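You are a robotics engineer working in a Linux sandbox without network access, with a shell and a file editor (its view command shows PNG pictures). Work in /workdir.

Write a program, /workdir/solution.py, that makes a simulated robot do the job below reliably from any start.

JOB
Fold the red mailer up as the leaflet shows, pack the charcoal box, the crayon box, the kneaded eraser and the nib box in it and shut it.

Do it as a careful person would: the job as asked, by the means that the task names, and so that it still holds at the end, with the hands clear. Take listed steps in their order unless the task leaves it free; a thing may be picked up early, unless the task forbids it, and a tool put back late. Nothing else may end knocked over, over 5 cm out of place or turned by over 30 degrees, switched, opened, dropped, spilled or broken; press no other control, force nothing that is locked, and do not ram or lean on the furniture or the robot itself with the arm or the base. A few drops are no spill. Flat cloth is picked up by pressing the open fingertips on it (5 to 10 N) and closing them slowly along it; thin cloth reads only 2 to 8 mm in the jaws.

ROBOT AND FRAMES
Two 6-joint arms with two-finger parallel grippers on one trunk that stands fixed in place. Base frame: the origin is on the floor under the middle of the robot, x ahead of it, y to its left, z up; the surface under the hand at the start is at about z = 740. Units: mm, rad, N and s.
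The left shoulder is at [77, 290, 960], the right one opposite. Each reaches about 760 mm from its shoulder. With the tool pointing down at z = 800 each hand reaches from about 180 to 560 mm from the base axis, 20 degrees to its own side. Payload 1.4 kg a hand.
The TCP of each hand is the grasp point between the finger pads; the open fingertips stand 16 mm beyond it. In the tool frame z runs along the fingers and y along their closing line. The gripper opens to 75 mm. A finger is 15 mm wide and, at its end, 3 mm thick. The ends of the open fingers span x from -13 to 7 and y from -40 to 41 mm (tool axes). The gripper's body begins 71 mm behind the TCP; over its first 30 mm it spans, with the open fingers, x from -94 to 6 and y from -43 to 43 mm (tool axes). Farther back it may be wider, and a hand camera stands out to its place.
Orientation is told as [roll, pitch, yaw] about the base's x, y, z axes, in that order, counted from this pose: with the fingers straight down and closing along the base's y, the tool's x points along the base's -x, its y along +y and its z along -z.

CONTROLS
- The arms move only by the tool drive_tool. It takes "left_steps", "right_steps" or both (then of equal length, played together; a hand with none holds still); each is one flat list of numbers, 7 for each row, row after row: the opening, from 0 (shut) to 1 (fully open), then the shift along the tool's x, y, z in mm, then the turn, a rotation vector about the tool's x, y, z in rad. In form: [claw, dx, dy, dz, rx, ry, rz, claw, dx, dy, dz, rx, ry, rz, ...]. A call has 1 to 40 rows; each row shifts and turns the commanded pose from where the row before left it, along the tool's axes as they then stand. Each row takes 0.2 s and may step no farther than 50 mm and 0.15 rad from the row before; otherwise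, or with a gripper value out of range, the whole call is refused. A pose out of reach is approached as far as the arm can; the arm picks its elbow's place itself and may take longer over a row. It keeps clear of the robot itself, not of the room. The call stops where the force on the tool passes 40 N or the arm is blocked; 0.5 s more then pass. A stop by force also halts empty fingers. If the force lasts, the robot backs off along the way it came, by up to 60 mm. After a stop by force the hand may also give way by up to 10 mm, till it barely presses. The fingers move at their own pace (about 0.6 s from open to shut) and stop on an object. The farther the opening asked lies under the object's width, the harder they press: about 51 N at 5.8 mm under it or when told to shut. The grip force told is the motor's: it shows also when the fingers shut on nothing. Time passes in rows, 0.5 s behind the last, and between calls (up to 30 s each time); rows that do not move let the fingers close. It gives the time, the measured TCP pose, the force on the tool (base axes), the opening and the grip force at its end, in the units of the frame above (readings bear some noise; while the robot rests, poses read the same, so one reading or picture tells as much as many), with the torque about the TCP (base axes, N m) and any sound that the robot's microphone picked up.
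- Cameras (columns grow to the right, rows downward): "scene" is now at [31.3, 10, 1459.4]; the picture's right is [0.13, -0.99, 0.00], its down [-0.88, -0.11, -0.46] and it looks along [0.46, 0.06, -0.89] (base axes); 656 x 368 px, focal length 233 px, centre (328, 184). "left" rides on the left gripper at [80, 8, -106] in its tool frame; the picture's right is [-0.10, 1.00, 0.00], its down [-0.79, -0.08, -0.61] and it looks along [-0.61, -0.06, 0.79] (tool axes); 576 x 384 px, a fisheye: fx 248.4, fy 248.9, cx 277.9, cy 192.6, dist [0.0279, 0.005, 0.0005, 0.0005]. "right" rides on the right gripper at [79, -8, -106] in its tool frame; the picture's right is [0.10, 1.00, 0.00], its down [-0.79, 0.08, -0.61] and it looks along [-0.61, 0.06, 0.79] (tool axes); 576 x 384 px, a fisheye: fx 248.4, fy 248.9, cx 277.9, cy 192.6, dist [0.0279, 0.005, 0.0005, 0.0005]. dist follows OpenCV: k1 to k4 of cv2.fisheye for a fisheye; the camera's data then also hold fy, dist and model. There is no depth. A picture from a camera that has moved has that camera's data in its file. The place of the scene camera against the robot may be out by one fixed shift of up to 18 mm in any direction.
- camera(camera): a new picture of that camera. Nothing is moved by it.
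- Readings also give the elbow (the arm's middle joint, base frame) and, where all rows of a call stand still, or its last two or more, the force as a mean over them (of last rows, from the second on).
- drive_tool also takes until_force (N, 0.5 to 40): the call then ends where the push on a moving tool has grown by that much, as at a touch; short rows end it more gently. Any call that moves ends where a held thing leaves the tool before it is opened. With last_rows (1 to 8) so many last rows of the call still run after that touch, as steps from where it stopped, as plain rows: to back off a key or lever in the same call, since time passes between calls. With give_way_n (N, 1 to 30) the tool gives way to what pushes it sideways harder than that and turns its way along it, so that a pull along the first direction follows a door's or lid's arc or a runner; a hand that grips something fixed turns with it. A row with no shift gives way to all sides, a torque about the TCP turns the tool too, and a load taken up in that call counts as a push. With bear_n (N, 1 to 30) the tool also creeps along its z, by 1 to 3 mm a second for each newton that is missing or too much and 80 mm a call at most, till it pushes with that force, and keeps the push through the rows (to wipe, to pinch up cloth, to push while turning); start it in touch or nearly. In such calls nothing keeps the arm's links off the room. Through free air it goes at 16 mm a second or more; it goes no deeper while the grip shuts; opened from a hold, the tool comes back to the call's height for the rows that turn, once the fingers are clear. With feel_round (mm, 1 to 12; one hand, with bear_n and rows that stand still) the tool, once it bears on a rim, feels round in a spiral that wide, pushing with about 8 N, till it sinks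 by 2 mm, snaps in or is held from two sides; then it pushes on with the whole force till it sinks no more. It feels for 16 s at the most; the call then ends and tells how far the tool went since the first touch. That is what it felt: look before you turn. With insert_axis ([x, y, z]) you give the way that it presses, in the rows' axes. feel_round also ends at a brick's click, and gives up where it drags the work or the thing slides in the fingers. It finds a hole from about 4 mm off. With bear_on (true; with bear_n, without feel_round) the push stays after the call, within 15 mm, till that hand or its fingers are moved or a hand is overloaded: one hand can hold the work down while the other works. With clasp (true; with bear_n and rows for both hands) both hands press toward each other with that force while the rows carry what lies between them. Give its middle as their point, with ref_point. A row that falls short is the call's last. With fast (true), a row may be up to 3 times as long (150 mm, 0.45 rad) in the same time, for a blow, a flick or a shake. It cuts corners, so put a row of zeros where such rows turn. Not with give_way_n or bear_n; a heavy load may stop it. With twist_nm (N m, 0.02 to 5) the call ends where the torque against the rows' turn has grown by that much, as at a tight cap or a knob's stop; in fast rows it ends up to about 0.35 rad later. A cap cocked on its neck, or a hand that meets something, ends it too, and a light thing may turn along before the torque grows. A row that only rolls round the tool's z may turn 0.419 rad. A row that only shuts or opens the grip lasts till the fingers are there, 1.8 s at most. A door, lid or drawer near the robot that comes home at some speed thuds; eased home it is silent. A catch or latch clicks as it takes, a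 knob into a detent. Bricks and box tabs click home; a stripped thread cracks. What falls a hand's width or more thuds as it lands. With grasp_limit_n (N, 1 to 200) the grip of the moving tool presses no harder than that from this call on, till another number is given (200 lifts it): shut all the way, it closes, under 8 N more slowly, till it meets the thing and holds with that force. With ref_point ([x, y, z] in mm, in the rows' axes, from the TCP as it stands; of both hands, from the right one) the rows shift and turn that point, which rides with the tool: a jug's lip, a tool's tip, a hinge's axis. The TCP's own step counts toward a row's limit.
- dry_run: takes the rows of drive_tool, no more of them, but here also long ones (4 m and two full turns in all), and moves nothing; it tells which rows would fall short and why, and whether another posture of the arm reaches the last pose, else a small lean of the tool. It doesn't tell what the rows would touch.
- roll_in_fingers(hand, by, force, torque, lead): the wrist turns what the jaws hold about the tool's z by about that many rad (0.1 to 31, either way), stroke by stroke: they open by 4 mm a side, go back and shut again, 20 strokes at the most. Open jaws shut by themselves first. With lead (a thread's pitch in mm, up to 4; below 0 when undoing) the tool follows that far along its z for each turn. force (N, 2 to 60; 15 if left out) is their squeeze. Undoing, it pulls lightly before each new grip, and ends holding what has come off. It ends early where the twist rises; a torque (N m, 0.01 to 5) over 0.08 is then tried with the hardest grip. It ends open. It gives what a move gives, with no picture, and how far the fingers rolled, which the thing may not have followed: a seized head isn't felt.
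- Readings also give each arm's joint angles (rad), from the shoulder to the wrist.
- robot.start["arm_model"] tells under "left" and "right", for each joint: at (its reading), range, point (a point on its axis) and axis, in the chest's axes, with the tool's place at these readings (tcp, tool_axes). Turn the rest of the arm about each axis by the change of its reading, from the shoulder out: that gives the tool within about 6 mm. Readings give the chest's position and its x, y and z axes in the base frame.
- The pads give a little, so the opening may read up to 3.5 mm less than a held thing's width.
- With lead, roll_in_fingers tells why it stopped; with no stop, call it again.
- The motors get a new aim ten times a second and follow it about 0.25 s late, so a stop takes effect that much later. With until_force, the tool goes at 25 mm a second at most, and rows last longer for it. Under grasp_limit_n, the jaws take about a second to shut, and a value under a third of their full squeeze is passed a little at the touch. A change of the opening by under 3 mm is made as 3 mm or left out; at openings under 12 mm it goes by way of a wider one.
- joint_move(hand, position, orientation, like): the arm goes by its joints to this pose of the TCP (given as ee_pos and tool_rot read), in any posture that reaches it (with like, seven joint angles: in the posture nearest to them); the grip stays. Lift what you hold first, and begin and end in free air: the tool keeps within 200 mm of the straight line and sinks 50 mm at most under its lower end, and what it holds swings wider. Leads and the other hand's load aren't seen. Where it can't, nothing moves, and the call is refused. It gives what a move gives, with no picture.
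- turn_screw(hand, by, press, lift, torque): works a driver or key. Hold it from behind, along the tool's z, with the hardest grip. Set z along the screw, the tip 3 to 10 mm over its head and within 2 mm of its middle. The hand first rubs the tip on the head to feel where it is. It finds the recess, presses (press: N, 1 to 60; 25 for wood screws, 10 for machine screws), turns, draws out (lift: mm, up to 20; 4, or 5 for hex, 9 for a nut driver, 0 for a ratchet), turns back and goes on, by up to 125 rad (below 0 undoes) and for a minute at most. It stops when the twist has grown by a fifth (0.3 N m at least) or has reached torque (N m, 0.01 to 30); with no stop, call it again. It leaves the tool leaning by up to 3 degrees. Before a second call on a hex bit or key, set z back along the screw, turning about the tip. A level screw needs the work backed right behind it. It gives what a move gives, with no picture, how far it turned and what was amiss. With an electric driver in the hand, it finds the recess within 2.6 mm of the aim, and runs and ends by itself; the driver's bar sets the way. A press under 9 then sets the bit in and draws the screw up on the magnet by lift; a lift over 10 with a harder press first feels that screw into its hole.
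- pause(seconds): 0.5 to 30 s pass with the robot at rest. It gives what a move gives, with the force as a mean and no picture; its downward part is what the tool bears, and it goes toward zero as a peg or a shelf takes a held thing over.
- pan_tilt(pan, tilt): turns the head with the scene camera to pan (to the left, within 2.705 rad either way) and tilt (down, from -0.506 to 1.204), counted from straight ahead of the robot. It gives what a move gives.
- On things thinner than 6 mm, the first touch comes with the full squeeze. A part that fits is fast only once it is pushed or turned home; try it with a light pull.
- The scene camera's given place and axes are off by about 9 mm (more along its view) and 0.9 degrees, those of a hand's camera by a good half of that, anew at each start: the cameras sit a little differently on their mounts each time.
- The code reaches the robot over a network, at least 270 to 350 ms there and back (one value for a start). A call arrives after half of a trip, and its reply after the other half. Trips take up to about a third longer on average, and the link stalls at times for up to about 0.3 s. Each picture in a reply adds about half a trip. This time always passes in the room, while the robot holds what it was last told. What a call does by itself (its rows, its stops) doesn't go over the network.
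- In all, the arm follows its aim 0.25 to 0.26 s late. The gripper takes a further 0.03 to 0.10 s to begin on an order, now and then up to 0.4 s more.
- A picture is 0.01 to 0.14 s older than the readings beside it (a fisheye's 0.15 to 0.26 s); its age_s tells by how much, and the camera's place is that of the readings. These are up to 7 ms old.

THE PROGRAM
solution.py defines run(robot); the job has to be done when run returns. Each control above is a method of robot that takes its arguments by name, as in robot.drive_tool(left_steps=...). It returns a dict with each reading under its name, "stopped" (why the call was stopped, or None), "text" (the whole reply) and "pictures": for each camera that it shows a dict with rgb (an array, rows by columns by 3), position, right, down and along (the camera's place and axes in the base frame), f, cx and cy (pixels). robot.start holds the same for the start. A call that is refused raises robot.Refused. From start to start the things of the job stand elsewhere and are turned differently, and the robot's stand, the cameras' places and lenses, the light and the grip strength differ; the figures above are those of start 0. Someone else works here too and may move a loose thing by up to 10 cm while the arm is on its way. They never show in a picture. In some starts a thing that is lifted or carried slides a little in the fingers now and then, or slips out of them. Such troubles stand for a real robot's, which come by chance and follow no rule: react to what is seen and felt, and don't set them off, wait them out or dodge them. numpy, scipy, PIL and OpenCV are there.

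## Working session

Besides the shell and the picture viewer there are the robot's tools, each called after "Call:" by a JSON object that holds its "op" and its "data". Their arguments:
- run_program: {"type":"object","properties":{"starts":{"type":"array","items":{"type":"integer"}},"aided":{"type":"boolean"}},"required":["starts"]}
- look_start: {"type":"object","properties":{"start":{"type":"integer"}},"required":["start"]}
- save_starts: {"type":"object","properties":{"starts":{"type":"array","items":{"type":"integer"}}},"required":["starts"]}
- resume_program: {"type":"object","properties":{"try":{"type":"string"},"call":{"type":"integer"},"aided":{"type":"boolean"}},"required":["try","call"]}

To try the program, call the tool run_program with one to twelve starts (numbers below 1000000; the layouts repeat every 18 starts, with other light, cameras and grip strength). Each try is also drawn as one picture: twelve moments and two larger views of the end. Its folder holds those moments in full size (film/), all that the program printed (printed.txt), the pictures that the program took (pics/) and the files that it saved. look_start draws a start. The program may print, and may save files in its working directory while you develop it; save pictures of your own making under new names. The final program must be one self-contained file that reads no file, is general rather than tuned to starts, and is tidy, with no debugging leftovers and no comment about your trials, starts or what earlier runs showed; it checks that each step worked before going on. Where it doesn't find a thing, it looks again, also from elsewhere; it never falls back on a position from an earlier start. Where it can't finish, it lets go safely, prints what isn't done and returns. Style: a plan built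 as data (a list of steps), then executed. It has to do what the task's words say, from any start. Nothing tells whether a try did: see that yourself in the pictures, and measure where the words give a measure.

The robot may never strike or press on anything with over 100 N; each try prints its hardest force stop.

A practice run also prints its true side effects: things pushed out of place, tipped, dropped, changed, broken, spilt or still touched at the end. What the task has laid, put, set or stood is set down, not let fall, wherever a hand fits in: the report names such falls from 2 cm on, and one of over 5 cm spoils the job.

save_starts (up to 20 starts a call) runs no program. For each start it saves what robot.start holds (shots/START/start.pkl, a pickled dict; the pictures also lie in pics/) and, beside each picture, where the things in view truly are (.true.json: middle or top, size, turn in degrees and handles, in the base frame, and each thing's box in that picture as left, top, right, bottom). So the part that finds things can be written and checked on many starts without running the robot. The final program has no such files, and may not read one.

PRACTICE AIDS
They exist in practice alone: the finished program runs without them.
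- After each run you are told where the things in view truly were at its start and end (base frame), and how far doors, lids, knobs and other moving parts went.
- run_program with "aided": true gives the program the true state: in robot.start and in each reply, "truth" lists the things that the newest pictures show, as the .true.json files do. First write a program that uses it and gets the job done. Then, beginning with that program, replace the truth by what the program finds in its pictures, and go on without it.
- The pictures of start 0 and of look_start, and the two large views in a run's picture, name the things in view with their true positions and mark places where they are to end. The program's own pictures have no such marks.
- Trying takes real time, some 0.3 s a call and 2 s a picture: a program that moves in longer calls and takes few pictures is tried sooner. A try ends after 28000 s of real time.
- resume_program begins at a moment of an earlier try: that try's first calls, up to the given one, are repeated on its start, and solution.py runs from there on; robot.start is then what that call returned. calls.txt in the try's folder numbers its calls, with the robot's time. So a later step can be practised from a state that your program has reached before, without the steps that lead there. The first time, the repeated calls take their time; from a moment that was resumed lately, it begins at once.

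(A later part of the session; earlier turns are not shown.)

```bash
cd /workdir && sed -n 1120,1620p /tmp/f.py
```

```text
        def miss(x):
            at = project(with_lens(view.picture, x[6:]), apply(twist(x) @ seen, points[good]))
            return ((at - found[good]) * normals[good]).sum(1)
        for _ in range(4):
            r, J = slopes(miss, np.zeros(9), [1e-5] * 3 + [1e-3] * 6)
            w = 1 / (1 + (r * 8 / window) ** 2)
            H = (J.T * w) @ J
            seen = twist(-np.linalg.solve(H[:6, :6] + 1e-3 * np.eye(6), (J.T * w)[:6] @ r)) @ seen
    if (np.abs(r) < 1.0).sum() < max(60, 0.7 * good.sum()):
        return None
    spread = np.linalg.inv(H + 1e-6 * np.eye(9)) * 0.3 ** 2 + np.diag([1.1e-3] * 3 + [0.3] * 3 + [0.01] * 3) ** 2
    return seen, np.linalg.cholesky(np.linalg.inv(spread)).T


def calibrate(sightings, box):
    """Fits the arms' and cameras' flaws, and the blank's place, to sightings of the flat blank."""
    n = len(FLAW_MEAN)
    mean = np.r_[FLAW_MEAN, FLAW_MEAN, np.zeros(6), place_of(box)]
    spread = np.r_[FLAW_SPREAD, FLAW_SPREAD, SCENE_SPREAD, 40, 40, 0.1]
    spans = {'left': np.arange(n), 'right': np.arange(n, 2 * n), 'scene': np.arange(2 * n, 2 * n + 6)}
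    x = mean.copy()
    for tolerance in (1e9, 1e9, 200, 60, 60):
        H, g, misses = np.diag(spread ** -2.0), (x - mean) / spread ** 2, []
        for shot, seen, weights in sightings:
            def miss(y):
                off = inv(shot.camera(y)) @ on_table(*y[-3:]) @ inv(seen)
                return weights @ np.r_[rotvec(off[:3, :3]), off[:3, 3], y[30:33] if shot.name in HANDS else (0, 0, 0)]
            at = np.r_[spans[shot.name], -3, -2, -1]
            r, J = slopes(miss, x[at], spread[at] * 1e-2)
            H[np.ix_(at, at)] += J.T @ J / (1 + r @ r / tolerance)
            g[at] += J.T @ r / (1 + r @ r / tolerance)
            misses.append(np.linalg.norm(r))
        x = x - np.linalg.solve(H, g)
    return {name: x[at] for name, at in spans.items()}, on_table(*x[-3:]), np.array(misses)


def viewpoints(job, hand, count):
    """Poses over the table from which pictures of the blank tell most about where the fingertips truly go."""
    chance, edges = np.random.default_rng(0), apply(job.box, FLAT_EDGES[0])
    options, wanted, known = [], 0.0, np.eye(30)
    for _ in range(900):
        at = chance.uniform((280, -90, 55), (min(600, job.far - 90), 300, 130)) * (1, SIDE[hand], 1) + TABLE * EZ
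        heading, tilt, lean = chance.uniform((0, -45, -25), (360, 45, 45))
        camera = swung(EX, EY, heading)
        way = Way(tool(swung(EZ, np.cross(EZ, camera), tilt), camera, lean), at, 0)
        if ease(hand, way.pose) < 0.25:
            continue
        body, q = np.vstack(arm_parts(hand, way.pose, 0)), joints(hand, way.pose)[0]
        if body[:, 2].min() < TABLE + 48 or body[:, 0].max() > job.far - 25 or (body[:, 1] * SIDE[hand]).min() < -230:
            continue
        load = gravity(hand, q)

        def moved(y):
            T = true_pose(hand, FLAW_MEAN[:30] + y * FLAW_SPREAD[:30], q, load)
            off = inv(way.pose) @ T @ twist(y[24:] * FLAW_SPREAD[24:30])
            return np.r_[apply(T, TIP), cv2.Rodrigues(off[:3, :3])[0].ravel() / 0.002, off[:3, 3] / 0.5]
        J = slopes(moved, np.zeros(30), np.full(30, 0.01))[1]
        wanted = wanted + J[:3].T @ J[:3]
        u, v = project(job.robot.start['pictures'][hand], apply(inv(way.pose @ job.arms[hand].mount), edges)).T
        if ((np.abs(u - 278) < 235) & (v > 15) & (v < 150 + 1.3 * np.abs(u - 278)) & (v < 340)).mean() > 0.55:
            options.append((J[3:].T @ J[3:], q, way))
    chosen = []
    for _ in range(min(count, len(options))):
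        chosen.append(options.pop(np.argmin([np.trace(np.linalg.solve(known + o[0], wanted)) for o in options])))
        known = known + chosen[-1][0]
    q = job.arms[hand].q
    while chosen:
        _, q, way = chosen.pop(np.argmin([np.abs(o[1] - q).sum() for o in chosen]))
        yield way


def survey(job):
    """Finds the blank and the leaflet, with the hands out of the head's view."""
    job.stand_aside()
    for pan, tilt in ((0.0, 1.05), (0.15, 1.15), (-0.15, 0.9)):
        job.robot.pan_tilt(pan=pan, tilt=tilt)
        shot = job.shot('scene')
        view = shot.view(job.flaws)
        job.box, match = find_mailer(view, on_table(400, 0, 0), job.angles, range(0, 360, 4))
        job.leaflet = find_leaflet(view)
        if match > 0.55 and job.leaflet is not None:
            job.far = job.leaflet[0, 0]
            return shot
    raise Trouble('the flat mailer and its leaflet are not to be seen')


def measure_arms(job):
    """Uses the flat blank as a target to learn where the hands and cameras truly are."""
    shots = [survey(job)]
    for hand in HANDS:
        for way in viewpoints(job, hand, 13):
            job.travel({hand: [way] * 3}, 75, np.eye(4))
            shots.append(job.shot(hand))
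        job.stand_aside(hand)
    shots.append(job.shot('scene'))
    for rough in (True, False):
        plain, sightings = {name: np.r_[flaws[:30], 0 * flaws[30:]] for name, flaws in job.flaws.items()}, []
        for shot in shots:
            view = shot.view(plain)
            fit = fit_flat(view, find_mailer(view, job.box, job.angles, range(-12, 13, 3))[0] if rough else job.box,
                           (12, 6, 3, 3) if shot.name in HANDS else (4, 3, 3))
            sightings += [(shot, *fit)] if fit else []
        job.flaws, job.box, misses = calibrate(sightings, job.box)
    good = [shot.name for (shot, _, _), miss in zip(sightings, misses) if miss < 10]
    if min(map(good.count, HANDS)) < 9 or good.count('scene') < 2:
        raise Trouble('the blank was not seen well, or did not lie still')
    for hand, arm in job.arms.items():
        arm.flaws = job.flaws[hand]
        arm.goal = arm.here(arm.goal.opening)
    job.measured, job.views = True, [shots[-1].view(job.flaws)]
    job.near, leaflet = find_edge(job.views[0]), find_leaflet(job.views[0])
    job.leaflet = job.leaflet if leaflet is None else leaflet


# ---- Steps: the flat blank and its long walls ----

LIFTED = 9.0


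def pry(job, grip):
    """Tips a flat flap up by its edge while the other finger bears on the card beyond its crease."""
    hand, way, wide, shut = grip.hand, grip.prying, grip.length + 22, grip.length - 3
    job.misses[pry, grip] += 1
    job.travel({hand: [way(86.5, wide).but(50 * EZ), way(86.5, wide).but(10 * EZ)]}, 50)
    job.go(hand, way(86.5, wide).but(-3 * EZ), way(86.5, wide, 22, -300), speed=3)
    job.go(hand, *[way(86.5, shut, 22, -300, 7)] * 2, grasp_limit_n=19)
    job.go(hand, *[way(angle, shut, 22, min(160, 12 * (angle - 90)), 7)
                   for angle in (*range(88, 112, 2), 120, 127)], speed=3)
    job.bent(grip.name, 42)
    last = job.goal(hand).but(opening=70)
    job.go(hand, last, last.free(), last.free(10 * EZ), last.free(60 * EZ, R=grip.tool(100)), speed=10,
           grasp_limit_n=200)


def take(job, grip):
    """Slips one finger under a flap that stands a little off the table and pinches it; tells how deep."""
    hand, R = grip.hand, grip.tool(PINCH_ANGLE)
    edge = grip.hinge + grip.length * grip.along(job.angles[grip.name])
    depth = min(24.0, (edge[2] - 4.5) / grip.along(PINCH_ANGLE)[2] + 2)

    def way(shift, opening):
        return Way(R, edge + (depth - 2) * R[:, 2] + shift, opening, point=fingertip(R, grip.out, opening))
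    above = [way(22 * grip.out + 50 * EZ, 22), way(22 * grip.out + 8 * EZ, 22)]
    under = [way(22 * grip.out, 22), way(-3 * grip.out, 22), *[way(-3 * grip.out + EZ, 9)] * 3, *[way(3 * EZ, 0)] * 3]
    job.misses[take, grip] += 1
    job.travel({hand: above}, 50)
    job.go(hand, *under, *[grip.way(PINCH_ANGLE, depth)] * 2, speed=4)
    if not pinched(job, hand):
        raise Trouble('the flap was missed')
    return depth


def cost(job, grip, room, act):
    """What speaks against a grip: little room, the hand's lean, and how often it has failed."""
    return (0.25 / room) ** 2 + grip.lean / (12 if act is pry else 75) + job.misses[act, grip] if room > 0.03 else np.inf


def best_grip(job, name, act, hands=HANDS, box=None):
    """The cost of the best grip to pry or to take a flap with, and that grip."""
    return min(((cost(job, g, min(0.4, job.room(g.hand, g.ways_to_pry() if act is pry else g.ways_to_take(), box)), act), g)
                for g in grips(name) if g.hand in hands), key=lambda option: option[0])


def carries(job, poses):
    """The cheapest way to slide the flat blank through poses, flap by flap: its cost, first grip and first stretch."""
    best = [(np.inf, None)] * (len(poses) - 1) + [(0.0, None)]
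    for i, name in product(range(len(poses) - 2, -1, -1), SPOTS):
        lifting = 0 if job.angles[name] >= LIFTED else SPOTS[name][2] + best_grip(job, name, pry, box=poses[i])[0] / 4
        for grip in grips(name) if lifting < np.inf else ():
            least = min(0.4, job.room(grip.hand, grip.ways_to_take(), poses[i]))
            for j in range(i + 1, len(poses)):
                least = least > 0.03 and min(least, job.room(grip.hand, grip.ways_to_slide(), poses[j]))
                if least < 0.03:
                    break
                total = best[j][0] + 1 + lifting + cost(job, grip, least, take)
                best[i] = min(best[i], (total, (grip, poses[i + 1:j + 1])), key=lambda plan: plan[0])
    return best[0]


def best_carry(job):
    goal = job.sideways()
    nearer = pose(None, -50 * EX) @ goal
    routes = slide(job.box, goal), slide(job.box, goal, 1.0), slide(job.box, nearer) + slide(nearer, goal)
    return cheapest(carries(job, [job.box] + route) for route in routes)


def slide_round(job):
    """Lifts a flap of the flat blank, or, with that done, slides the blank by it as far as is best."""
    grip, path = best_carry(job)
    if job.angles[grip.name] < LIFTED:
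        lift_edge(job, grip.name)
    else:
        depth = take(job, grip)
        held, path = grip.way(SLIDE_ANGLE, depth, press=1, torque=100), [box @ pose(None, 10 * grip.out) for box in path]
        job.move({grip.hand: [held.carried(box) for box in [job.box] + path]}, 14)
        job.box, job.misses[take, grip] = path[-1], 0
        job.bent(grip.name, SLIDE_ANGLE)
        let_go(job, grip, SLIDE_ANGLE - 8, depth, 52)
        job.box = job.box @ pose(None, -10 * grip.out)
    job.look(grip.name)


def pinched(job, hand):
    return 1.0 < job.arms[hand].width < 5.0


def let_go(job, grip, angle, depth, opening=30.0):
    job.go(grip.hand, grip.way(angle, depth), *[grip.way(angle, depth, opening)] * 2, speed=8)
    job.go(grip.hand, grip.way(angle, -35, opening))


def pinch(job, grip, depth, height=90.0):
    """Takes a flap that stands clear of the table."""
    angle = job.angles[grip.name]
    job.travel({grip.hand: [grip.way(angle, -30, 32), grip.way(angle, -5, 32)]}, height)
    job.go(grip.hand, grip.way(angle, depth, 32), *[grip.way(angle, depth)] * 3, speed=7)


def lift_edge(job, name):
    pry(job, cheapest([best_grip(job, name, pry)]))


def press_flat(job, name):
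    """Presses a bent flap down again, with one fingertip on each side of its crease."""
    ways = [(g, Way(g.tool(90), g.hinge + 3 * g.out + EZ, 56, -18 * EZ, CORNER)) for g in grips(name)]
    hand, way = cheapest((cost(job, g, job.room(g.hand, [way, way.free(60 * EZ)]), press_flat), (g.hand, way)) for g, way in ways)
    job.travel({hand: [way.free(60 * EZ), way.free(28 * EZ)]}, 60)
    job.go(hand, way.free(-3 * EZ), *[way] * 15, speed=4)
    job.angles[name] = 15
    job.let_up(hand)


def hold_floor(job, y):
    """Presses the floor down with the right hand, which hops there if it is pressing elsewhere."""
    R = tool(swung(-EY, EZ, 43), -EX, 15)
    way, last = Way(R, (0, y, CARD), 14, -20 * EZ, fingertip(R, -EZ, 14, 2.5)), job.goal('right')
    if last.force.any():
        job.go('right', last.free(), last.free(8 * EZ), way.free(8 * EZ), speed=8)
    else:
        job.travel({'right': [way.free(70 * EZ), way.free(10 * EZ)]}, 90 + job.angles['floor'])
    job.go('right', way.free(-3 * EZ), way, speed=4)


def draw_back_up(job):
    """Draws the lid up by its flap, taut, so that it is the back wall's crease that gives."""
    def way(grip, angle, depth, share=0.0, opening=0.0):
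        T = frames({'back': angle, 'lid': 5 * share})['lid'] @ pose(None, -CARD / 2 * EZ)
        tuck = np.interp(angle, (0, 20, 50, 100), (PINCH_ANGLE, 26, 16, -28)) - 5 * share
        return grip.way(tuck, depth, opening).carried(T).but(force=5 * share * swung(EY, EZ, angle + 22))

    def room(grip):
        return min(0.4, job.room('left', grip.ways_to_take()), *[ease('left', job.box @ way(grip, a, 15).pose) for a in (50, 96)])
    grip = cheapest((cost(job, g, room(g), take) + abs(g.hinge[0]) / 200, g) for g in grips('tuck') if g.hand == 'left')
    hold_floor(job, 0)
    depth = take(job, grip)
    job.go('left', *[way(grip, angle, depth, min(1, angle / 20)) for angle in range(12, 97, 12)], speed=12)
    if not pinched(job, 'left'):
        raise Trouble('the lid slipped out of the fingers')
    job.go('left', way(grip, 85, depth, 0.7), way(grip, 70, depth, 0.4), way(grip, 52, depth), speed=14)
    hold_floor(job, -33)
    job.go('left', *[way(grip, 52, depth, opening=40)] * 2, way(grip, 52, -30, opening=40), way(grip, 25, -40, opening=40),
           speed=14)
    job.angles.update(back=52, tuck=3)
    job.look('back', 'tuck')


def lid_point(angle, radius, x=0.0):
    """A point on the outer face of the back wall and lid while they stand in one plane."""
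    return np.array([x, 51.6, CARD / 2]) + radius * swung(EY, EZ, angle) - CARD / 2 * swung(EY, EZ, angle + 90)


def raise_back(job):
    def way(angle, radius, slope, share=1.0):
        R = tool(swung(EY, EZ, slope), -EX, 15)
        return Way(R, lid_point(angle, radius), 0, share * 210 / radius * swung(EY, EZ, angle + 90),
                   fingertip(R, -EY, 0, 2.5))
    if job.angles['back'] < 25:
        draw_back_up(job)
    else:
        hold_floor(job, -33)
    job.travel({'left': [way(8, 170, 42, 0)]}, 50)
    job.go('left', way(13, 80, 42, 0), way(20, 46, 42, 0), way(35, 41, 42, 0), speed=14)
    job.go('left', way(55, 42, 42, 0), way(72, 44, 42, 0.3), way(90, 45, 46, 0.8), way(110, 47, 52, 1.2), speed=6)
    job.go('left', way(126, 48, 56, 1.6), way(142, 48, 60, 2.2), way(160, 47, 64, 3.2), speed=6)
    job.robot.pause(seconds=12)
    job.bent('back', 146)
    job.go('left', way(145, 47, 60, 0.7), way(125, 47, 54, 0.3), way(100, 46, 50, 0), way(70, 45, 45, 0),
           way(35, 90, 45, 0), speed=10)
    job.let_up('right', 80 * swung(-EY, EZ, 50))


def raise_front(job):
    grip = cheapest([best_grip(job, 'front', take, ['right'])])
    depth = take(job, grip)
    job.go(grip.hand, *[grip.way(angle, depth, press=2, torque=200) for angle in (60, 80, 97)], speed=6)
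    job.robot.pause(seconds=4)
    job.go(grip.hand, grip.way(76, depth), speed=6)
    job.bent('front', 100)
    let_go(job, grip, 52, depth)


# ---- Steps: ears and side walls ----

HOLD_DEPTH, CARRY_ANGLE = 24.0, 72.0
WORKER, TAG = {-1: 'left', 1: 'right'}, {-1: ' L', 1: ' R'}


def leaning(s, outward, frontward):
    """Tool axes with the camera toward the box's front, the wrist leaned toward side s and toward the front."""
    return tool(swung(EZ, s * EX, outward), -EY, frontward)


def carry(job, grip, path):
    """Pinches the front wall and slides the box along a path by it."""
    pinch(job, grip, HOLD_DEPTH)
    if not pinched(job, grip.hand):
        raise Trouble('the front wall was missed')
    way = grip.way(max(CARRY_ANGLE, job.angles['front']), HOLD_DEPTH).but(EZ)
    job.move({grip.hand: [way.carried(box) for box in [job.box] + path]}, 14)
    job.box = path[-1]


def turn_round(job):
    path = slide(job.box, job.facing(), 1.0)

    def reach(grip):
        return np.cumprod([grip.ease(box, [job.angles['front'], CARRY_ANGLE]) > 0.2 for box in [job.box] + path]).sum() - 1
    grip = easiest((reach(g) - g.lean / 100, g) for g in grips('front'))
    carry(job, grip, path[:reach(grip)])
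    let_go(job, grip, job.angles['front'], HOLD_DEPTH)


def holding(s):
    return Grip(WORKER[-s], 'front', (-s * 60, -51.6), 52.1, s, 36)


def can_hold(job, s):
    return min(holding(s).ease(box, [job.angles['front'], CARRY_ANGLE], HOLD_DEPTH)
               for box in [job.box] + slide(job.box, job.facing(), 1.0)) > 0.08 and job.lies_at(job.facing(), 110, 30)


def hold_front(job, s):
    """For work on side s, the other hand takes the front wall, sets the box straight and bears down on it."""
    grip = holding(s)
    if job.holder == grip.hand:
        return
    release_front(job)
    if not can_hold(job, s):
        turn_round(job)
        job.look()
    carry(job, grip, slide(job.box, job.facing(), 1.0))
    rest = job.angles['front']
    job.go(grip.hand, grip.way(max(CARRY_ANGLE, rest), HOLD_DEPTH, press=6),
           grip.way(np.clip(rest, 83, 90), HOLD_DEPTH, press=12, torque=100 * (rest < 80)), speed=6)
    job.holder, job.front_rest, job.angles['front'] = grip.hand, min(rest, 90), 90
    if not pinched(job, grip.hand):
        raise Trouble('the front wall slipped out of the fingers')
    job.look()


def release_front(job, *creases):
    if job.holder:
        s = SIDE[job.holder]
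        grip, job.holder, job.angles['front'] = holding(s), None, job.front_rest
        job.go(grip.hand, grip.way(job.front_rest, HOLD_DEPTH, press=4), speed=6)
        let_go(job, grip, job.front_rest, HOLD_DEPTH)
        job.go(grip.hand, job.goal(grip.hand).but([-s * 90, -20, 20]), speed=40)
        job.look('front', *creases)


def set_straight(job):
    if not job.lies_at(job.facing(), 15, 7):
        hold_front(job, 1)
    release_front(job)


def fold_ear(job, s, wall):
    hand, name, back = WORKER[s], wall + ' ear' + TAG[s], wall == 'back'

    def way(angle, share=1.0, radius=31.0):
        t = back * np.interp(angle, (20, 100), (0, 1))
        T = frames({**job.angles, name: angle, 'back': (1 - t) * job.angles['back'] + t * 90})[name]
        return Way(tool(swung(EZ, -EY, 4 * back + 20 * t), -s * EX, -30),
                   apply(T, (s * (94.8 + radius), 75 if back else -75, -4)), 0,
                   share * (55 / radius * T[:3, 2] - 1.5 * t * EZ), CORNER)
    hold_front(job, s)
    start = way(job.angles[name] - 22, 0)
    job.travel({hand: [start.but([s * 25, 0, 45]), start]}, 70)
    most = 154 if back else 143
    job.go(hand, *[way(angle) for angle in np.linspace(job.angles[name] + 15, most, 8)], *[way(most)] * 16, speed=8)
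    job.angles[name] = most
    job.angles[name] = 82
    job.go(hand, way(115, 0.5), way(90, 0.1), way(60, 0), way(60, 0).but([s * 25, 0, 45]), speed=10)


def side_way(s, outer, roll, radius, opening, outward, share=1.0):
    """The finger on the inner half of a side wall that is raised and rolled by these angles."""
    tag = TAG[s]
    T = frames({'outer' + tag: outer, 'top' + tag: roll / 2, 'inner' + tag: roll / 2})['inner' + tag]
    at = apply(T, (s * (158.2 + radius), np.interp(roll, (60, 120), (-20, -10)), -CARD / 2))
    R = leaning(s, outward, np.interp(outer, (25, 70), (0, 38)))
    point = fingertip(R, -s * EX, opening, 2.5) if radius < 50 else fingertip(R, -s * EX, opening, 4.5) - 18 * EZ
    return Way(R, at, opening, share * 110 / radius * (T[:3, 2] + s * T[:3, 0] * (roll > 110)), point)


def get_under(job, s):
    """Tips the box to get a finger under a side wall that lies flat."""
    hand, holder = WORKER[s], WORKER[-s]
    under = side_way(s, 6, 7, 50, 0, 45, 0)
    job.travel({hand: [under.but([s * 32, 0, 50]), under.but([s * 32, 0, 8])]}, 70)
    held, crease = job.goal(holder), pose(None, -s * 98.2 * EX)
    tipped = held.free().carried(crease @ pose(turn(-s * 0.125 * EY)) @ inv(crease))
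    job.move({hand: [under.but(s * 32 * EX)] * 3 + [under], holder: [held.free(), tipped]}, 5, job.box)
    job.move({hand: [side_way(s, 14, 14, 50, 0, 45, 0.3)], holder: [held.free(), held]}, 5, job.box)
    job.go(hand, side_way(s, 30, 20, 50, 0, 45, 0.5), speed=9)


def raise_side(job, s):
    """Folds a side wall up and its inner half over, from flat or from where it has sprung back to."""
    hand, outer = WORKER[s], job.angles['outer' + TAG[s]]

    def outside(x, outward, opening, push=0.0):
        R = leaning(s, outward, 38 - outward / 3)
        return Way(R, (s * x, -12, 35), opening, -s * push * EX, fingertip(R, s * EX, opening))
    if outer > 25 and job.misses[roll_in, s]:
        job.travel({hand: [outside(190, 45, 62).but(30 * EZ), outside(190, 45, 62)]}, 70)
        job.go(hand, outside(110, 45, 62), *[outside(99, *k, 4) for k in ((45, 62), (20, 46), (0, 41))], speed=6)
    else:
        if outer > 25:
            start = side_way(s, outer - 15, 0, 34, 0, 45, 0)
            job.travel({hand: [start.but([s * 45, 0, 30]), start.but(s * 45 * EX), start]}, 70)
        else:
            get_under(job, s)
        job.go(hand, *[side_way(s, *k) for k in ((47, 22, 34, 0, 35, 0.4), (66, 22, 35, 0, 15, 0.4), (88, 24, 36, 10, 0, 0.5))],
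               speed=9)
        job.go(hand, *[side_way(s, 90, roll, 37, opening, 0) for roll, opening in ((60, 45), (95, 54), (125, 50))], speed=5)
    job.angles['outer' + TAG[s]] = 90


def roll_in(job, s):
    """Rolls the inner wall over the ears and squeezes it, low down, till its tab drops into the slot."""
    hand, tag = WORKER[s], TAG[s]
    job.misses[roll_in, s] += 1
    job.go(hand, side_way(s, 90, 150, 37, min(38, job.goal(hand).opening - 9), 0), side_way(s, 90, 168, 37, 26, 0), speed=5)
    job.angles.update({'top' + tag: 78, 'inner' + tag: 102, 'front': 90, 'back': 87})

    def astride(z, opening, press=0.0):
        return Way(leaning(s, 0, 38), (s * 94.7, -13, z), opening, -press * EZ, CORNER)
    job.go(hand, *[astride(14, 16, -2).but(-3 * s * EX)] * 2, *[astride(14, 0, -2)] * 3, speed=3)
    for opening in (8.5, 9.2, 7.8):
        job.go(hand, *[astride(15, 15)] * 2, *[astride(31, 15)] * 2, *[astride(29, opening)] * 4,
               astride(27, opening, 12), *[astride(21, opening, 17)] * 3, astride(19, opening), speed=4)
        if 'click' in job.heard:
            break
    job.go(hand, *[astride(19, 32)] * 3, astride(72, 32).but(-5 * EY), astride(80, 32).but([s * 60, -20, 0]),
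           speed=14)


def press_home(job, s):
    hand = WORKER[s]

    def way(z, press=0.0):
        return Way(leaning(s, 0, 31), (s * 92, -16, z), 0, -press * EZ, CORNER)
    job.travel({hand: [way(75).but([s * 60, -20, 0]), way(72)]}, 75)
    job.go(hand, way(62), way(53), *[way(54, 22)] * 2, speed=4)
    job.go(hand, way(56), way(68), way(75).but([s * 60, -20, 0]))
    job.angles.update({'top' + TAG[s]: 90, 'inner' + TAG[s]: 90})


def square_back(job, s):
    """Nudges the back wall upright from behind, so that its ears lie low enough for the side wall to roll over."""
    def way(x, y):
        return Way(tool(EZ, s * EX, 50), (s * x, y, 95), 0, point=CORNER)
    behind = apply(frames(job.angles)['lid'], (0, 145, 0))[1] + 32
    job.travel({WORKER[s]: [way(170, -20), way(170, behind), way(113, behind)]}, 95)
    job.go(WORKER[s], way(113, 40), way(113, 40), speed=6)
    job.angles['back'] = 88
    job.go(WORKER[s], way(115, 88), way(170, 90), way(170, -20))


def fold_side(job):
    """Rolls a side wall in; one whose wing is bent comes second, when the back wall is held upright."""
    s = min({-1, 1} - job.clicked, key=lambda s: (max(job.angles['wing' + TAG[s]], 7), s))
    outer, *others = [name + TAG[s] for name in ('outer', 'top', 'wing')]

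    def caught():
        return job.angles[outer] > 78 and job.misses[roll_in, s] > (0 if 'click' in job.heard else 2)
    hold_front(job, s)
    job.go(WORKER[-s], holding(s).way(90, HOLD_DEPTH, press=12, torque=100))
    if not caught():
        if job.angles['back'] < 87 and not job.clicked:
            square_back(job, s)
            job.look('back')
        raise_side(job, s)
        job.heard = ''
        roll_in(job, s)
    if 'click' not in job.heard:
        job.look(outer, *others)
    if job.angles[outer] > 78:
        press_home(job, s)
        job.look(outer, *others)
```

```bash
cd /workdir && sed -n 1620,2070p /tmp/f.py
```

```text
        job.look(outer, *others)
    if caught():
        job.clicked.add(s)
        job.latched.update({name + TAG[s]: 90.0 for name in ('outer', 'top', 'inner', 'front ear', 'back ear')})
        job.angles.update(job.latched)
        job.front_rest = 88


# ---- Steps: the lid ----

def on_lid(job, lid):
    """Flat coordinates of the lid and its flaps -> the box's axes, with the lid at this angle."""
    return frames({**job.angles, 'lid': lid})['lid'] @ pose(None, -CARD / 2 * EZ)


def tip_tuck(job, s):
    """Pinches the tuck flap and folds it far over by laying the lid back under it."""
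    hand, grip = WORKER[s], Grip(WORKER[s], 'tuck', (s * 50, 203.8), 45.6, s, 38)

    def way(lid, slope, depth=22.0, opening=0.0, share=0.0):
        return grip.way(slope - lid, depth, opening, 5 * share, 270 * share).carried(on_lid(job, lid))
    hold_front(job, s)
    lid = job.angles['lid']
    slope = np.clip(lid + job.angles['tuck'], 20, 60)
    job.travel({hand: [way(lid, slope, -25, 50), way(lid, slope, -5, 50)]}, 150)
    job.go(hand, way(lid, slope, opening=50), *[way(lid, slope)] * 3, speed=7)
    job.go(hand, *[way(*np.array([lid, slope]) * (1 - t) + np.array([-68, 75]) * t, share=min(1, 3 * t))
                   for t in np.linspace(0.1, 1, 8)], *[way(-68, 75, share=1)] * 15, speed=7)
    job.go(hand, way(-50, 66, share=0.4), way(-30, 55), way(-8, 70), speed=8)
    job.angles.update(lid=-27, tuck=80)
    job.go(hand, way(-27, 53), *[way(-27, 53, opening=40)] * 2, way(-27, 53, -25, 40),
           way(-27, 53, -25, 40).but([s * 90, 0, -10]), speed=14)


def tip_wing(job, s):
    """Pinches a wing of the lid and turns it to the front."""
    hand, name = WORKER[s], 'wing' + TAG[s]
    grip = Grip(hand, name, (s * 86.9, 156), 43.1, s, -10)

    def way(angle, depth=14.0, opening=0.0, torque=0.0):
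        return grip.way(angle, depth, opening, torque=torque).carried(on_lid(job, job.angles['lid']))
    start = max(12.0, job.angles[name])
    job.travel({hand: [way(start, -30, 50).but(-40 * EY), way(start, -25, 50), way(start, -5, 50)]}, 100)
    job.go(hand, way(start, opening=50), *[way(start)] * 3, speed=7)
    job.go(hand, *[way(angle, torque=100) for angle in np.linspace(start + 15, 100, 5)], *[way(100, torque=100)] * 8, speed=8)
    job.angles[name] = 54
    job.go(hand, way(54), *[way(54, opening=40)] * 2, way(54, -30, 40), speed=12)


def fold_wing(job, s):
    hand, name = WORKER[s], 'wing' + TAG[s]

    def way(angle, share=1.0, radius=31.0):
        T = frames({**job.angles, 'lid': job.angles['lid'] - share * np.interp(angle, (90, 160), (0, 12)), name: angle})[name]
        azimuth = np.interp(angle, (30, 90, 165), (12, 28, 64))
        R = tool(swung(swung(s * EX, -EY, azimuth), EZ, 20), swung(s * EX, -EY, azimuth + 90))
        return Way(R, apply(T, (s * (86.9 + radius), 152, -CARD / 2)), 0, share * 85 / radius * T[:3, 2], CORNER)
    hold_front(job, s)
    if job.angles[name] < 40:
        tip_wing(job, s)
    rest = job.angles[name]
    start = way(rest - 30, 0)
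    job.travel({hand: [start.but([s * 35, -25, 0]), start.but(25 * s * EX), start]})
    job.go(hand, *[way(rest + t * (168 - rest), min(1, 2 * t)) for t in np.linspace(0, 1, 9)], *[way(168)] * 20, speed=8)
    job.angles[name] = 165
    job.angles[name] = 92
    job.go(hand, way(130, 0.5), way(100, 0.1), way(65, 0), way(65, 0).but([s * 40, -20, 0]), speed=10)


def hold_side(job, s):
    """Sets one fingertip against the outside of a side wall, so that the other bears down on the middle of its top."""
    R = leaning(s, 55, 25)
    way = Way(R, (s * 92, -32, 56), 12, -17 * EZ, fingertip(R, EZ, 12))
    job.travel({WORKER[s]: [way.free([s * 40, 0, 30]), way.free([s * 16, 0, 4])]}, 80)
    job.go(WORKER[s], way.free(4 * EZ), way.free(-2 * EZ), way, speed=4)


def shut(job, s):
    """One fingertip pulls the lid over, the other squeezes the tuck flap in and leads it down behind the front wall."""
    set_straight(job)
    hold_side(job, -s)
    hand, rest = WORKER[s], job.angles['lid']

    def moment(lid):
        return np.interp(lid - rest, (0, 3, 30, 60), (0, 40, 170, 220))

    def pull(lid, opening=74.0):
        R = tool(swung(EZ, -EY, np.interp(lid, (15, 45), (12, -2))), s * EX, np.interp(lid, (5, 45), (40, 10)))
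        T = on_lid(job, lid)
        at = apply(T, (s * 15, 203.8, 0)) - np.interp(lid, (-10, 12), (22, 31)) * swung(EZ, -EY, max(lid, 12))
        return Way(R, at, opening, moment(lid) / np.interp(lid, (5, 20), (99, 68)) * T[:3, 2], fingertip(R, EY, opening, 0.7))

    def astride(lid, y, z, tilt, opening):
        R = tool(swung(EZ, -EY, tilt), s * EX, 10)
        return Way(R, (s * 15, y, z), opening, -moment(lid) / (51.6 - y - opening / 2) * EZ, fingertip(R, -EY, opening, 0.7))

    def squeeze(lid, tuck, reach):
        T = frames({**job.angles, 'lid': lid, 'tuck': tuck})
        a, b = [apply(T[name], (0, 203.8 + y, -CARD / 2)) for name, y in (('tuck', reach), ('lid', -reach))]
        return astride(lid, a[1], a[2], lid + tuck / 2 - 90, 4 * round(np.linalg.norm(a - b) / 4 - 0.4))
    start = pull(rest).but(11 * EY)
    job.travel({hand: [start.but([s * 140, -12, 48]), start.but([0, -12, 48])]}, 150)
    job.go(hand, start, speed=15)
    job.go(hand, *[pull(angle) for angle in (rest, *np.linspace(rest + 3, 51, 7))], speed=6)
    job.go(hand, *[pull(51, opening) for opening in (68, 62, 56, 52)],
           *[squeeze(*at) for at in np.linspace((49, 84, 32), (55, 118, 30), 10)], speed=3)
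    job.go(hand, astride(62, -38, 74, 24, 32), astride(73, -42, 62, 24, 32), speed=4)
    job.go(hand, astride(74, -48, 60, 21, 38), astride(76, -55, 60, 15, 45), speed=2)
    job.go(hand, astride(84, -61, 58, 6, 45), astride(90, -65, 57, -2, 45), speed=1.5)
    for press in (10, 20):
        job.go(hand, job.goal(hand).but(force=-press * EZ))
    job.let_up(hand, 40 * EZ)
    job.let_up(WORKER[-s], np.array([-s * 30, 0, 35]))
    job.angles.update(lid=90, tuck=88)


def push_open(job, s):
    """Lays a half shut lid back again, pushing on the edge of its wing."""
    hand, R = WORKER[s], tool(EZ, -swung(s * EX, EY, 7), -55)

    def way(lid, moment=0.0):
        T = on_lid(job, lid)
        return Way(R, apply(T, (s * 87, 161, 47)), 0, -moment / 56 * T[:3, 2], -17 * EX)
    release_front(job)
    hold_side(job, -s)
    start = way(0).but(at=(s * 87, -58, 66))
    job.travel({hand: [start.but([s * 45, 0, 15]), start]}, 90)
    job.go(hand, *[way(lid, 200 * (lid < 20)) for lid in range(39, -40, -13)], *[way(-45, 200)] * 15, speed=8)
    job.angles['lid'] = 5
    job.go(hand, way(-15), way(20), way(20).but(s * 60 * EX), speed=12)
    job.let_up(WORKER[-s], np.array([-s * 30, 0, 35]))


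def shut_lid(job):
    """Shuts the lid; after a try that has failed, opens it and sets its flaps right first."""
    limp = [s for s in (1, -1) if job.angles['wing' + TAG[s]] < 78]
    if job.angles['lid'] > 20:
        push_open(job, 1)
    elif job.angles['tuck'] < 63:
        tip_tuck(job, 1)
    elif limp:
        fold_wing(job, limp[0])
    else:
        shut(job, 1)


# ---- Steps: the things to pack ----

SLOTS = {'kneaded eraser': -60.0, 'nib box': 63.0, 'charcoal box': -17.0, 'crayon box': 25.0}
ITEM_SQUEEZE, PACK_LEAN = 8.0, 39.0
PADS = np.array([2.0, 0.0, 11.0])
SEEN_INSIDE = {'kneaded eraser': 0.5, 'nib box': 0.5, 'charcoal box': 0.22, 'crayon box': 0.7}
FOLDED = {**dict.fromkeys(PANELS, 90.0), 'floor': 0.0, 'lid': -27.0}


def gap_to(name, place, points):
    """How far the nearest of some points is from an item."""
    half = np.r_[ITEMS[name], ITEM_HEIGHT] / 2
    return np.linalg.norm(np.maximum(np.abs(apply(inv(place), points) - half * EZ) - half, 0), axis=-1).min()


def grasps(job, name, place, leans, stretch=False):
    """Ways to hold an item, in its own axes, as (merit, hand, way); with stretch, also awkward ones."""
    length, width = ITEMS[name]
    sides = [(s * EX, width, length) for s in (-1, 1)] + [(s * EY, length, width) for s in (-1, 1) if stretch]
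    for hand, (camera, span, depth), lean, near in product(HANDS, sides, leans, (0, 1) if stretch else (0,)):
        way = Way(tool(EZ, camera, lean), 9.5 * EZ + near * (depth / 2 - 7) * camera, min(75.0, span + 22), point=PADS)
        tips = apply(place @ way.pose, TIP + block((-8, 8), (-way.opening / 2 - 3, way.opening / 2 + 3), [0]))
        if span < 72 and all(gap_to(other, at, tips) > 3 for other, at in job.items.items() if other != name):
            room = min(ease(hand, place @ way.but(z * EZ).pose) for z in (0, 35))
            yield min(room, 0.1 if span > 60 or near or lean > 48 else 0.4 if span > width else 0.5), hand, way


def way_in(hand, way, x, y=4.0, yaw=0.0):
    """An item's poses from beside the box, over its side wall and in under the lid's flaps, to a place on its floor."""
    roll, spin = turn(-0.004 * x * EY), turn((yaw - np.sign(way.R[0, 0]) * np.pi / 2) * EZ)
    stages = [(-165 * SIDE[hand], -34, 25, 0), (-150 * SIDE[hand], -34, 66, 8), (x, -29, 66, 8), (x, -6, 64, 8),
              (x, -4, 35, 8), (x, -1, 15, 4), (x, 0, 0, 0)]
    return [pose(roll @ turn(np.radians(pitch) * EX) @ spin, (across, y + ahead, CARD + up + 0.06 * abs(x)))
            for across, ahead, up, pitch in stages]


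def packing_grasp(job, name, place, margin):
    """The best way to take an item to the folded box without brushing that, as (merit, hand, way)."""
    obstacles = np.vstack([rim_points(panel_poses(job.facing(), FOLDED)), job.leaflet])
    for room, hand, way in sorted(grasps(job, name, place, [PACK_LEAN]), key=lambda option: -option[0]):
        beside = way.carried(job.facing() @ way_in(hand, way, SLOTS[name])[0])
        path = [way.carried(place), *arc(hand, way.but(22 * EZ).carried(place), beside)[:-1]]
        if room > 0.06 and all(clears(hand, at, obstacles, margin) for at in path):
            return room, hand, way
    return -1.0, None, None


def in_the_way(job, name, place, margin):
    """Whether an item there lies where the blank will sweep or the hands will work."""
    corners = apply(place, footprint(name, margin))
    middles = np.array([apply(box, MIDDLE) for box in slide(job.box, job.sideways())])
    return (np.linalg.norm(corners[:, None] - middles, axis=2).min() < 228
            or ((corners[:, 0] < middles[-1, 0] + 45) & (np.abs(corners[:, 1] + 35) < 305)).any())


def parking_spot(job, name, hand, way):
    options, start = [], job.items[name][:3, 3]
    for x, y in product(np.arange(job.near + 60, job.far - 60, 20), np.arange(-400, job.leftmost + 1, 20)):
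        for yaw in np.radians([0, -30 * np.sign(y)]) if y * SIDE[hand] > 200 else ():
            spot = on_table(x, y, yaw + np.pi * (way.R[0, 0] > 0.5))
            if in_the_way(job, name, spot, 10) or any(gap_to(other, at, apply(spot, footprint(name))) < 35
                                                      for other, at in job.items.items() if other != name):
                continue
            room = min(ease(hand, spot @ way.pose), packing_grasp(job, name, spot, 25)[0], 0.35)
            options.append((room - np.linalg.norm(spot[:3, 3] - start) / 3000, spot))
    return easiest(options)


def seek(job, name, views, reach=np.inf, least=0.5):
    """Notes where views show an item best, within reach of its last place; tells whether they do."""
    last = job.items[name][:2, 3] if name in job.items else np.zeros(2)
    low, high = np.maximum(last - reach, (job.near + 10, -490)), np.minimum(last + reach, (job.far + 80, 490))
    leaflet = block(*zip(job.leaflet.min(0), job.leaflet.max(0)))
    merit, place = max((spot_item(view.without([leaflet], 2), name, low, high) for view in views),
                       key=lambda match: match[0], default=(0.0, BENCH))
    seen = merit > (0.25 if np.linalg.norm(place[:2, 3] - last) < 12 else least)
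    if seen:
        job.items[name] = place
    return seen


def find(job, name):
    """Finds an item near its last place, else anywhere, else from other points of view."""
    if seek(job, name, job.views, 130 if name in job.items else np.inf):
        return
    if not any(seek(job, name, views, least=least) for least, views in zip((0.55, 0.5, 0.45, 0.4), job.outlooks())):
        raise Trouble('the %s is not to be seen' % name)


def is_inside(job, name):
    """Whether an item is seen in the box's red light, or was last known there and is seen nowhere else."""
    view, middle = copy.copy(job.views[0]), job.box[:2, 3]
    view.rgb = view.rgb * np.float32([1.8, 2.3, 2.3])
    merit, place = spot_item(view, name, middle - (30, 75), middle + (30, 75), CARD)
    if merit > SEEN_INSIDE[name]:
        job.items[name] = place
    else:
        seek(job, name, job.views)
    return (np.abs(place_of(inv(job.box) @ job.items[name])[:2]) < (90, 50)).all()


def find_items(job):
    for name in ITEMS:
        find(job, name)
    job.leftmost = max(345.0, *[place[1, 3] for place in job.items.values()])


def pick(job, name, hand, way):
    """Takes an item off the table, after a look at it from just above."""
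    was = job.items[name]
    job.travel({hand: [way.but(45 * EZ, opening=75)] * 2}, job.clear_height(), was)
    seen = any(seek(job, name, [job.view(camera)], 130) for camera in (hand, 'scene'))
    moved, job.misses[pick, name] = inv(was) @ job.items[name], 0 if seen else job.misses[pick, name] + 1
    if np.linalg.norm(moved[:3, 3]) > 20 or abs(moved[0, 0]) < 0.95 or job.misses[pick, name] == 1:
        raise Trouble('the %s is not seen where it was' % name)
    place = job.items[name] = job.items[name] @ pose(turn(np.pi * EZ * (moved[0, 0] < 0)))
    job.go(hand, way.but(22 * EZ), way, way, speed=10, frame=place)
    take_up(job, hand, way, place)


def take_up(job, hand, way, place):
    job.go(hand, *[way.but(opening=0)] * 6, frame=place, grasp_limit_n=ITEM_SQUEEZE)
    job.go(hand, way.but(22 * EZ, opening=0), speed=15, frame=place)


def holds(job, name, hand, way):
    """Notes an item as being where a hand has taken it; tells whether it is still in the jaws."""
    job.items[name] = on_table(*place_of(job.arms[hand].goal.pose @ inv(way.pose)))
    return job.arms[hand].laden()


def set_down(job, name, hand, way, place, spare, away):
    job.go(hand, way.but(6 * EZ, opening=0), way.but(-EZ, opening=0), way.but(-EZ, opening=0), speed=6, frame=place)
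    opened, job.items[name] = way.but(opening=job.arms[hand].width + spare), place
    job.go(hand, opened, opened, opened.but(0.25 * away), opened.but(away), speed=15, frame=place, grasp_limit_n=200)


def misplaced(job):
    """The items that are in the way or awkward to pack; of one that has been parked, a little less is asked."""
    return [name for name, at in job.items.items() for slack in [name in job.parked]
            if in_the_way(job, name, at, -10 * slack) or packing_grasp(job, name, at, 14 - 6 * slack)[0] < 0.2 - 0.12 * slack]


def park(job, names):
    """Moves one of some items to where it is out of the way and handy to pack."""
    obstacles = np.vstack([rim_points(panel_poses(job.box, job.angles)), job.leaflet])
    name, hand, way = easiest([(merit * (1 - abs(way.R[2, 0] + 0.5) / 10), (name, hand, way)) for name in names
                               for merit, hand, way in grasps(job, name, job.items[name], (0, 20, 35, 45, 51), True)
                               if merit > 0 and clears(hand, way.carried(job.items[name]), obstacles, 4)], 0.0)
    spot = parking_spot(job, name, hand, way)
    pick(job, name, hand, way)
    if holds(job, name, hand, way):
        job.travel({hand: [way.but(22 * EZ, opening=0)]}, 0, spot)
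    if holds(job, name, hand, way):
        set_down(job, name, hand, way, spot, 22, 50 * EZ)
        job.parked.add(name)
    job.look()
    find(job, name)


def make_room(job):
    for name in misplaced(job):
        find(job, name)
    park(job, misplaced(job))


def lower_in(job, name, hand, way, poses, first):
    """Sets what the hand holds over the box down on its floor and draws the hand out; tells whether it was still held."""
    if holds(job, name, hand, way):
        job.go(hand, *[way.but(opening=0).carried(at) for at in poses[first:6]], speed=12)
    held = holds(job, name, hand, way)
    if held:
        set_down(job, name, hand, way, job.box @ poses[6], 5, 20 * EZ)
    job.go(hand, *[way.but(opening=job.goal(hand).opening).carried(at).but(-5 * EY) for at in poses[2:0:-1]])
    return held


def bring_in(job, name):
    """Carries an item from the table to its place in the row; tells whether it was set down there."""
    find(job, name)
    _, hand, way = packing_grasp(job, name, job.items[name], 5)
    if hand is None:
        park(job, [name])
        return False
    poses, held = way_in(hand, way, SLOTS[name]), way.but(opening=0)
    pick(job, name, hand, way)
    if holds(job, name, hand, way):
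        job.travel({hand: [held.carried(poses[0])]})
    if not holds(job, name, hand, way):
        return False
    job.go(hand, held.carried(poses[1]), held.carried(poses[2]))
    return lower_in(job, name, hand, way, poses, 3)


def lay_straight(job, name):
    """Takes up an item that has fallen into the box and sets it down clear of the front wall; tells whether it did."""
    (x, y, yaw), (length, width) = place_of(inv(job.box) @ job.items[name]), ITEMS[name]
    hand, behind = WORKER[1 if x > 0 else -1], np.clip(-y, 0, length / 2 - 10)
    way = Way(tool(EZ, EX, np.interp(y + behind, (-35, 0), (10, PACK_LEAN))), (-behind, 0, 9.5), width + 11, point=PADS)
    poses = way_in(hand, way, x, y, np.clip(yaw % np.pi - np.pi / 2, -0.6, 0.6))
    job.misses[lay_straight, name] += 1
    job.travel({hand: [way.carried(at) for at in poses[1:3]]}, 90)
    job.go(hand, *[way.carried(at) for at in poses[3:]], speed=10)
    take_up(job, hand, way, job.box @ poses[6])
    return lower_in(job, name, hand, way, way_in(hand, way, SLOTS[name], min(y + 14, 4.0)), 5)


def pack(job, name):
    set_straight(job)
    fallen = job.misses[pack, name] and is_inside(job, name)
    job.misses[pack, name] += 1
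    laid = lay_straight(job, name) if fallen else bring_in(job, name)
    job.look()
    if is_inside(job, name) and (laid or job.misses[lay_straight, name] > 1):
        job.packed.add(name)


# ---- The plan ----

Step = namedtuple('Step', 'name act creases done tries')


def bent(crease, least):
    return lambda job: job.angles[crease] >= least


def in_place(act):
    """The act, except that a flat blank that has been pushed off its place is first slid back."""
    return lambda job: (act if job.angles['back'] > 10 or job.lies_at(job.sideways(), 45, 18) else slide_round)(job)


PLAN = [
    Step('find the mailer and measure the arms', measure_arms, [], lambda job: job.measured, 3),
    Step('find the things to pack', find_items, [], lambda job: job.leftmost, 2),
    Step('make room', make_room, [], lambda job: not misplaced(job), 14),
    Step('slide the mailer round', slide_round, list(SPOTS), lambda job: job.lies_at(job.sideways(), 15, 7), 16),
    *[Step('press the %s wing flat' % WORKER[s], partial(press_flat, name='wing' + TAG[s]), ['wing' + TAG[s]],
           lambda job, s=s: job.angles['wing' + TAG[s]] < 25, 2) for s in (-1, 1)],
    Step("lift the front wall's edge", in_place(partial(lift_edge, name='front')), ['front'], bent('front', LIFTED), 8),
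    Step("lift the lid's edge", in_place(partial(lift_edge, name='tuck')), ['tuck'], bent('tuck', LIFTED), 8),
    Step('raise the back wall', in_place(raise_back), ['back', 'lid', 'tuck', 'back ear L', 'back ear R'], bent('back', 81), 6),
    Step('raise the front wall', raise_front, ['front'], bent('front', 38), 3),
    Step('turn the front wall to the robot', turn_round, [], partial(can_hold, s=1), 4),
    *[Step('fold the %s %s ear in' % (WORKER[s], wall), partial(fold_ear, s=s, wall=wall), [wall + ' ear' + TAG[s]],
           bent(wall + ' ear' + TAG[s], 65), 3) for s in (1, -1) for wall in ('front', 'back')],
    *[Step('roll the %s side wall in' % nth, fold_side, [name + tag for name in ('outer', 'top', 'wing') for tag in TAG.values()],
           lambda job, count=count: len(job.clicked) >= count, 5) for count, nth in ((1, 'first'), (2, 'second'))],
    Step("fold the lid's tuck flap", partial(tip_tuck, s=1), ['lid', 'tuck'], bent('tuck', 68), 3),
    *[Step("fold the lid's %s wing" % WORKER[s], partial(fold_wing, s=s), ['lid', 'wing' + TAG[s]],
           bent('wing' + TAG[s], 83), 3) for s in (1, -1)],
    *[Step('pack the ' + name, partial(pack, name=name), [], lambda job, name=name: name in job.packed, 6)
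      for name in SLOTS],
    Step('shut the lid', shut_lid, ['lid', 'tuck', 'wing L', 'wing R'], bent('lid', 79), 9),
]


def back_off(job):
    """Lowers what is carried, opens the jaws a little and draws both hands back along their fingers and aside."""
    for hand in sorted(HANDS, key=lambda hand: hand == job.holder):
        arm = job.arms[hand]
        if arm.laden():
            way = arm.here(0)
            with suppress(Trouble):
                job.move({hand: [way.but((TABLE + 4 - way.at[2]) * EZ)]}, 5, until_force=8)
        way = arm.here(arm.goal.opening)
        opened = way.but(opening=arm.width + 20)
        with suppress(Trouble):
            job.move({hand: [way, opened, opened, opened.but(-45 * way.R[:, 2])]}, 10, grasp_limit_n=200)
        with suppress(Trouble):
            job.home(hand)
    if job.holder:
        job.holder, job.angles['front'] = None, job.front_rest


def attempt(job, step, act):
    try:
        act(job)
    except Trouble as trouble:
        print('%s: %s' % (step.name, trouble))
        back_off(job)


def carry_out(job, step):
    """Tries a step till it is seen to be done; tells whether it is."""
    for _ in range(step.tries):
        if job.views and step.done(job):
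            break
        if job.views or not job.measured:
            attempt(job, step, step.act)
        if job.measured and not job.views:
            attempt(job, step, lambda job: job.look(*step.creases))
        if job.holder and not step.done(job):
            attempt(job, step, lambda job: release_front(job, *step.creases))
    return job.views and step.done(job)


def run(robot):
    job = Job(robot)
    for number, step in enumerate(PLAN):
        if not carry_out(job, step):
            back_off(job)
            print('Not done: ' + '; '.join(step.name for step in PLAN[number:]))
            return
    print('The mailer is folded, packed and shut.')
```

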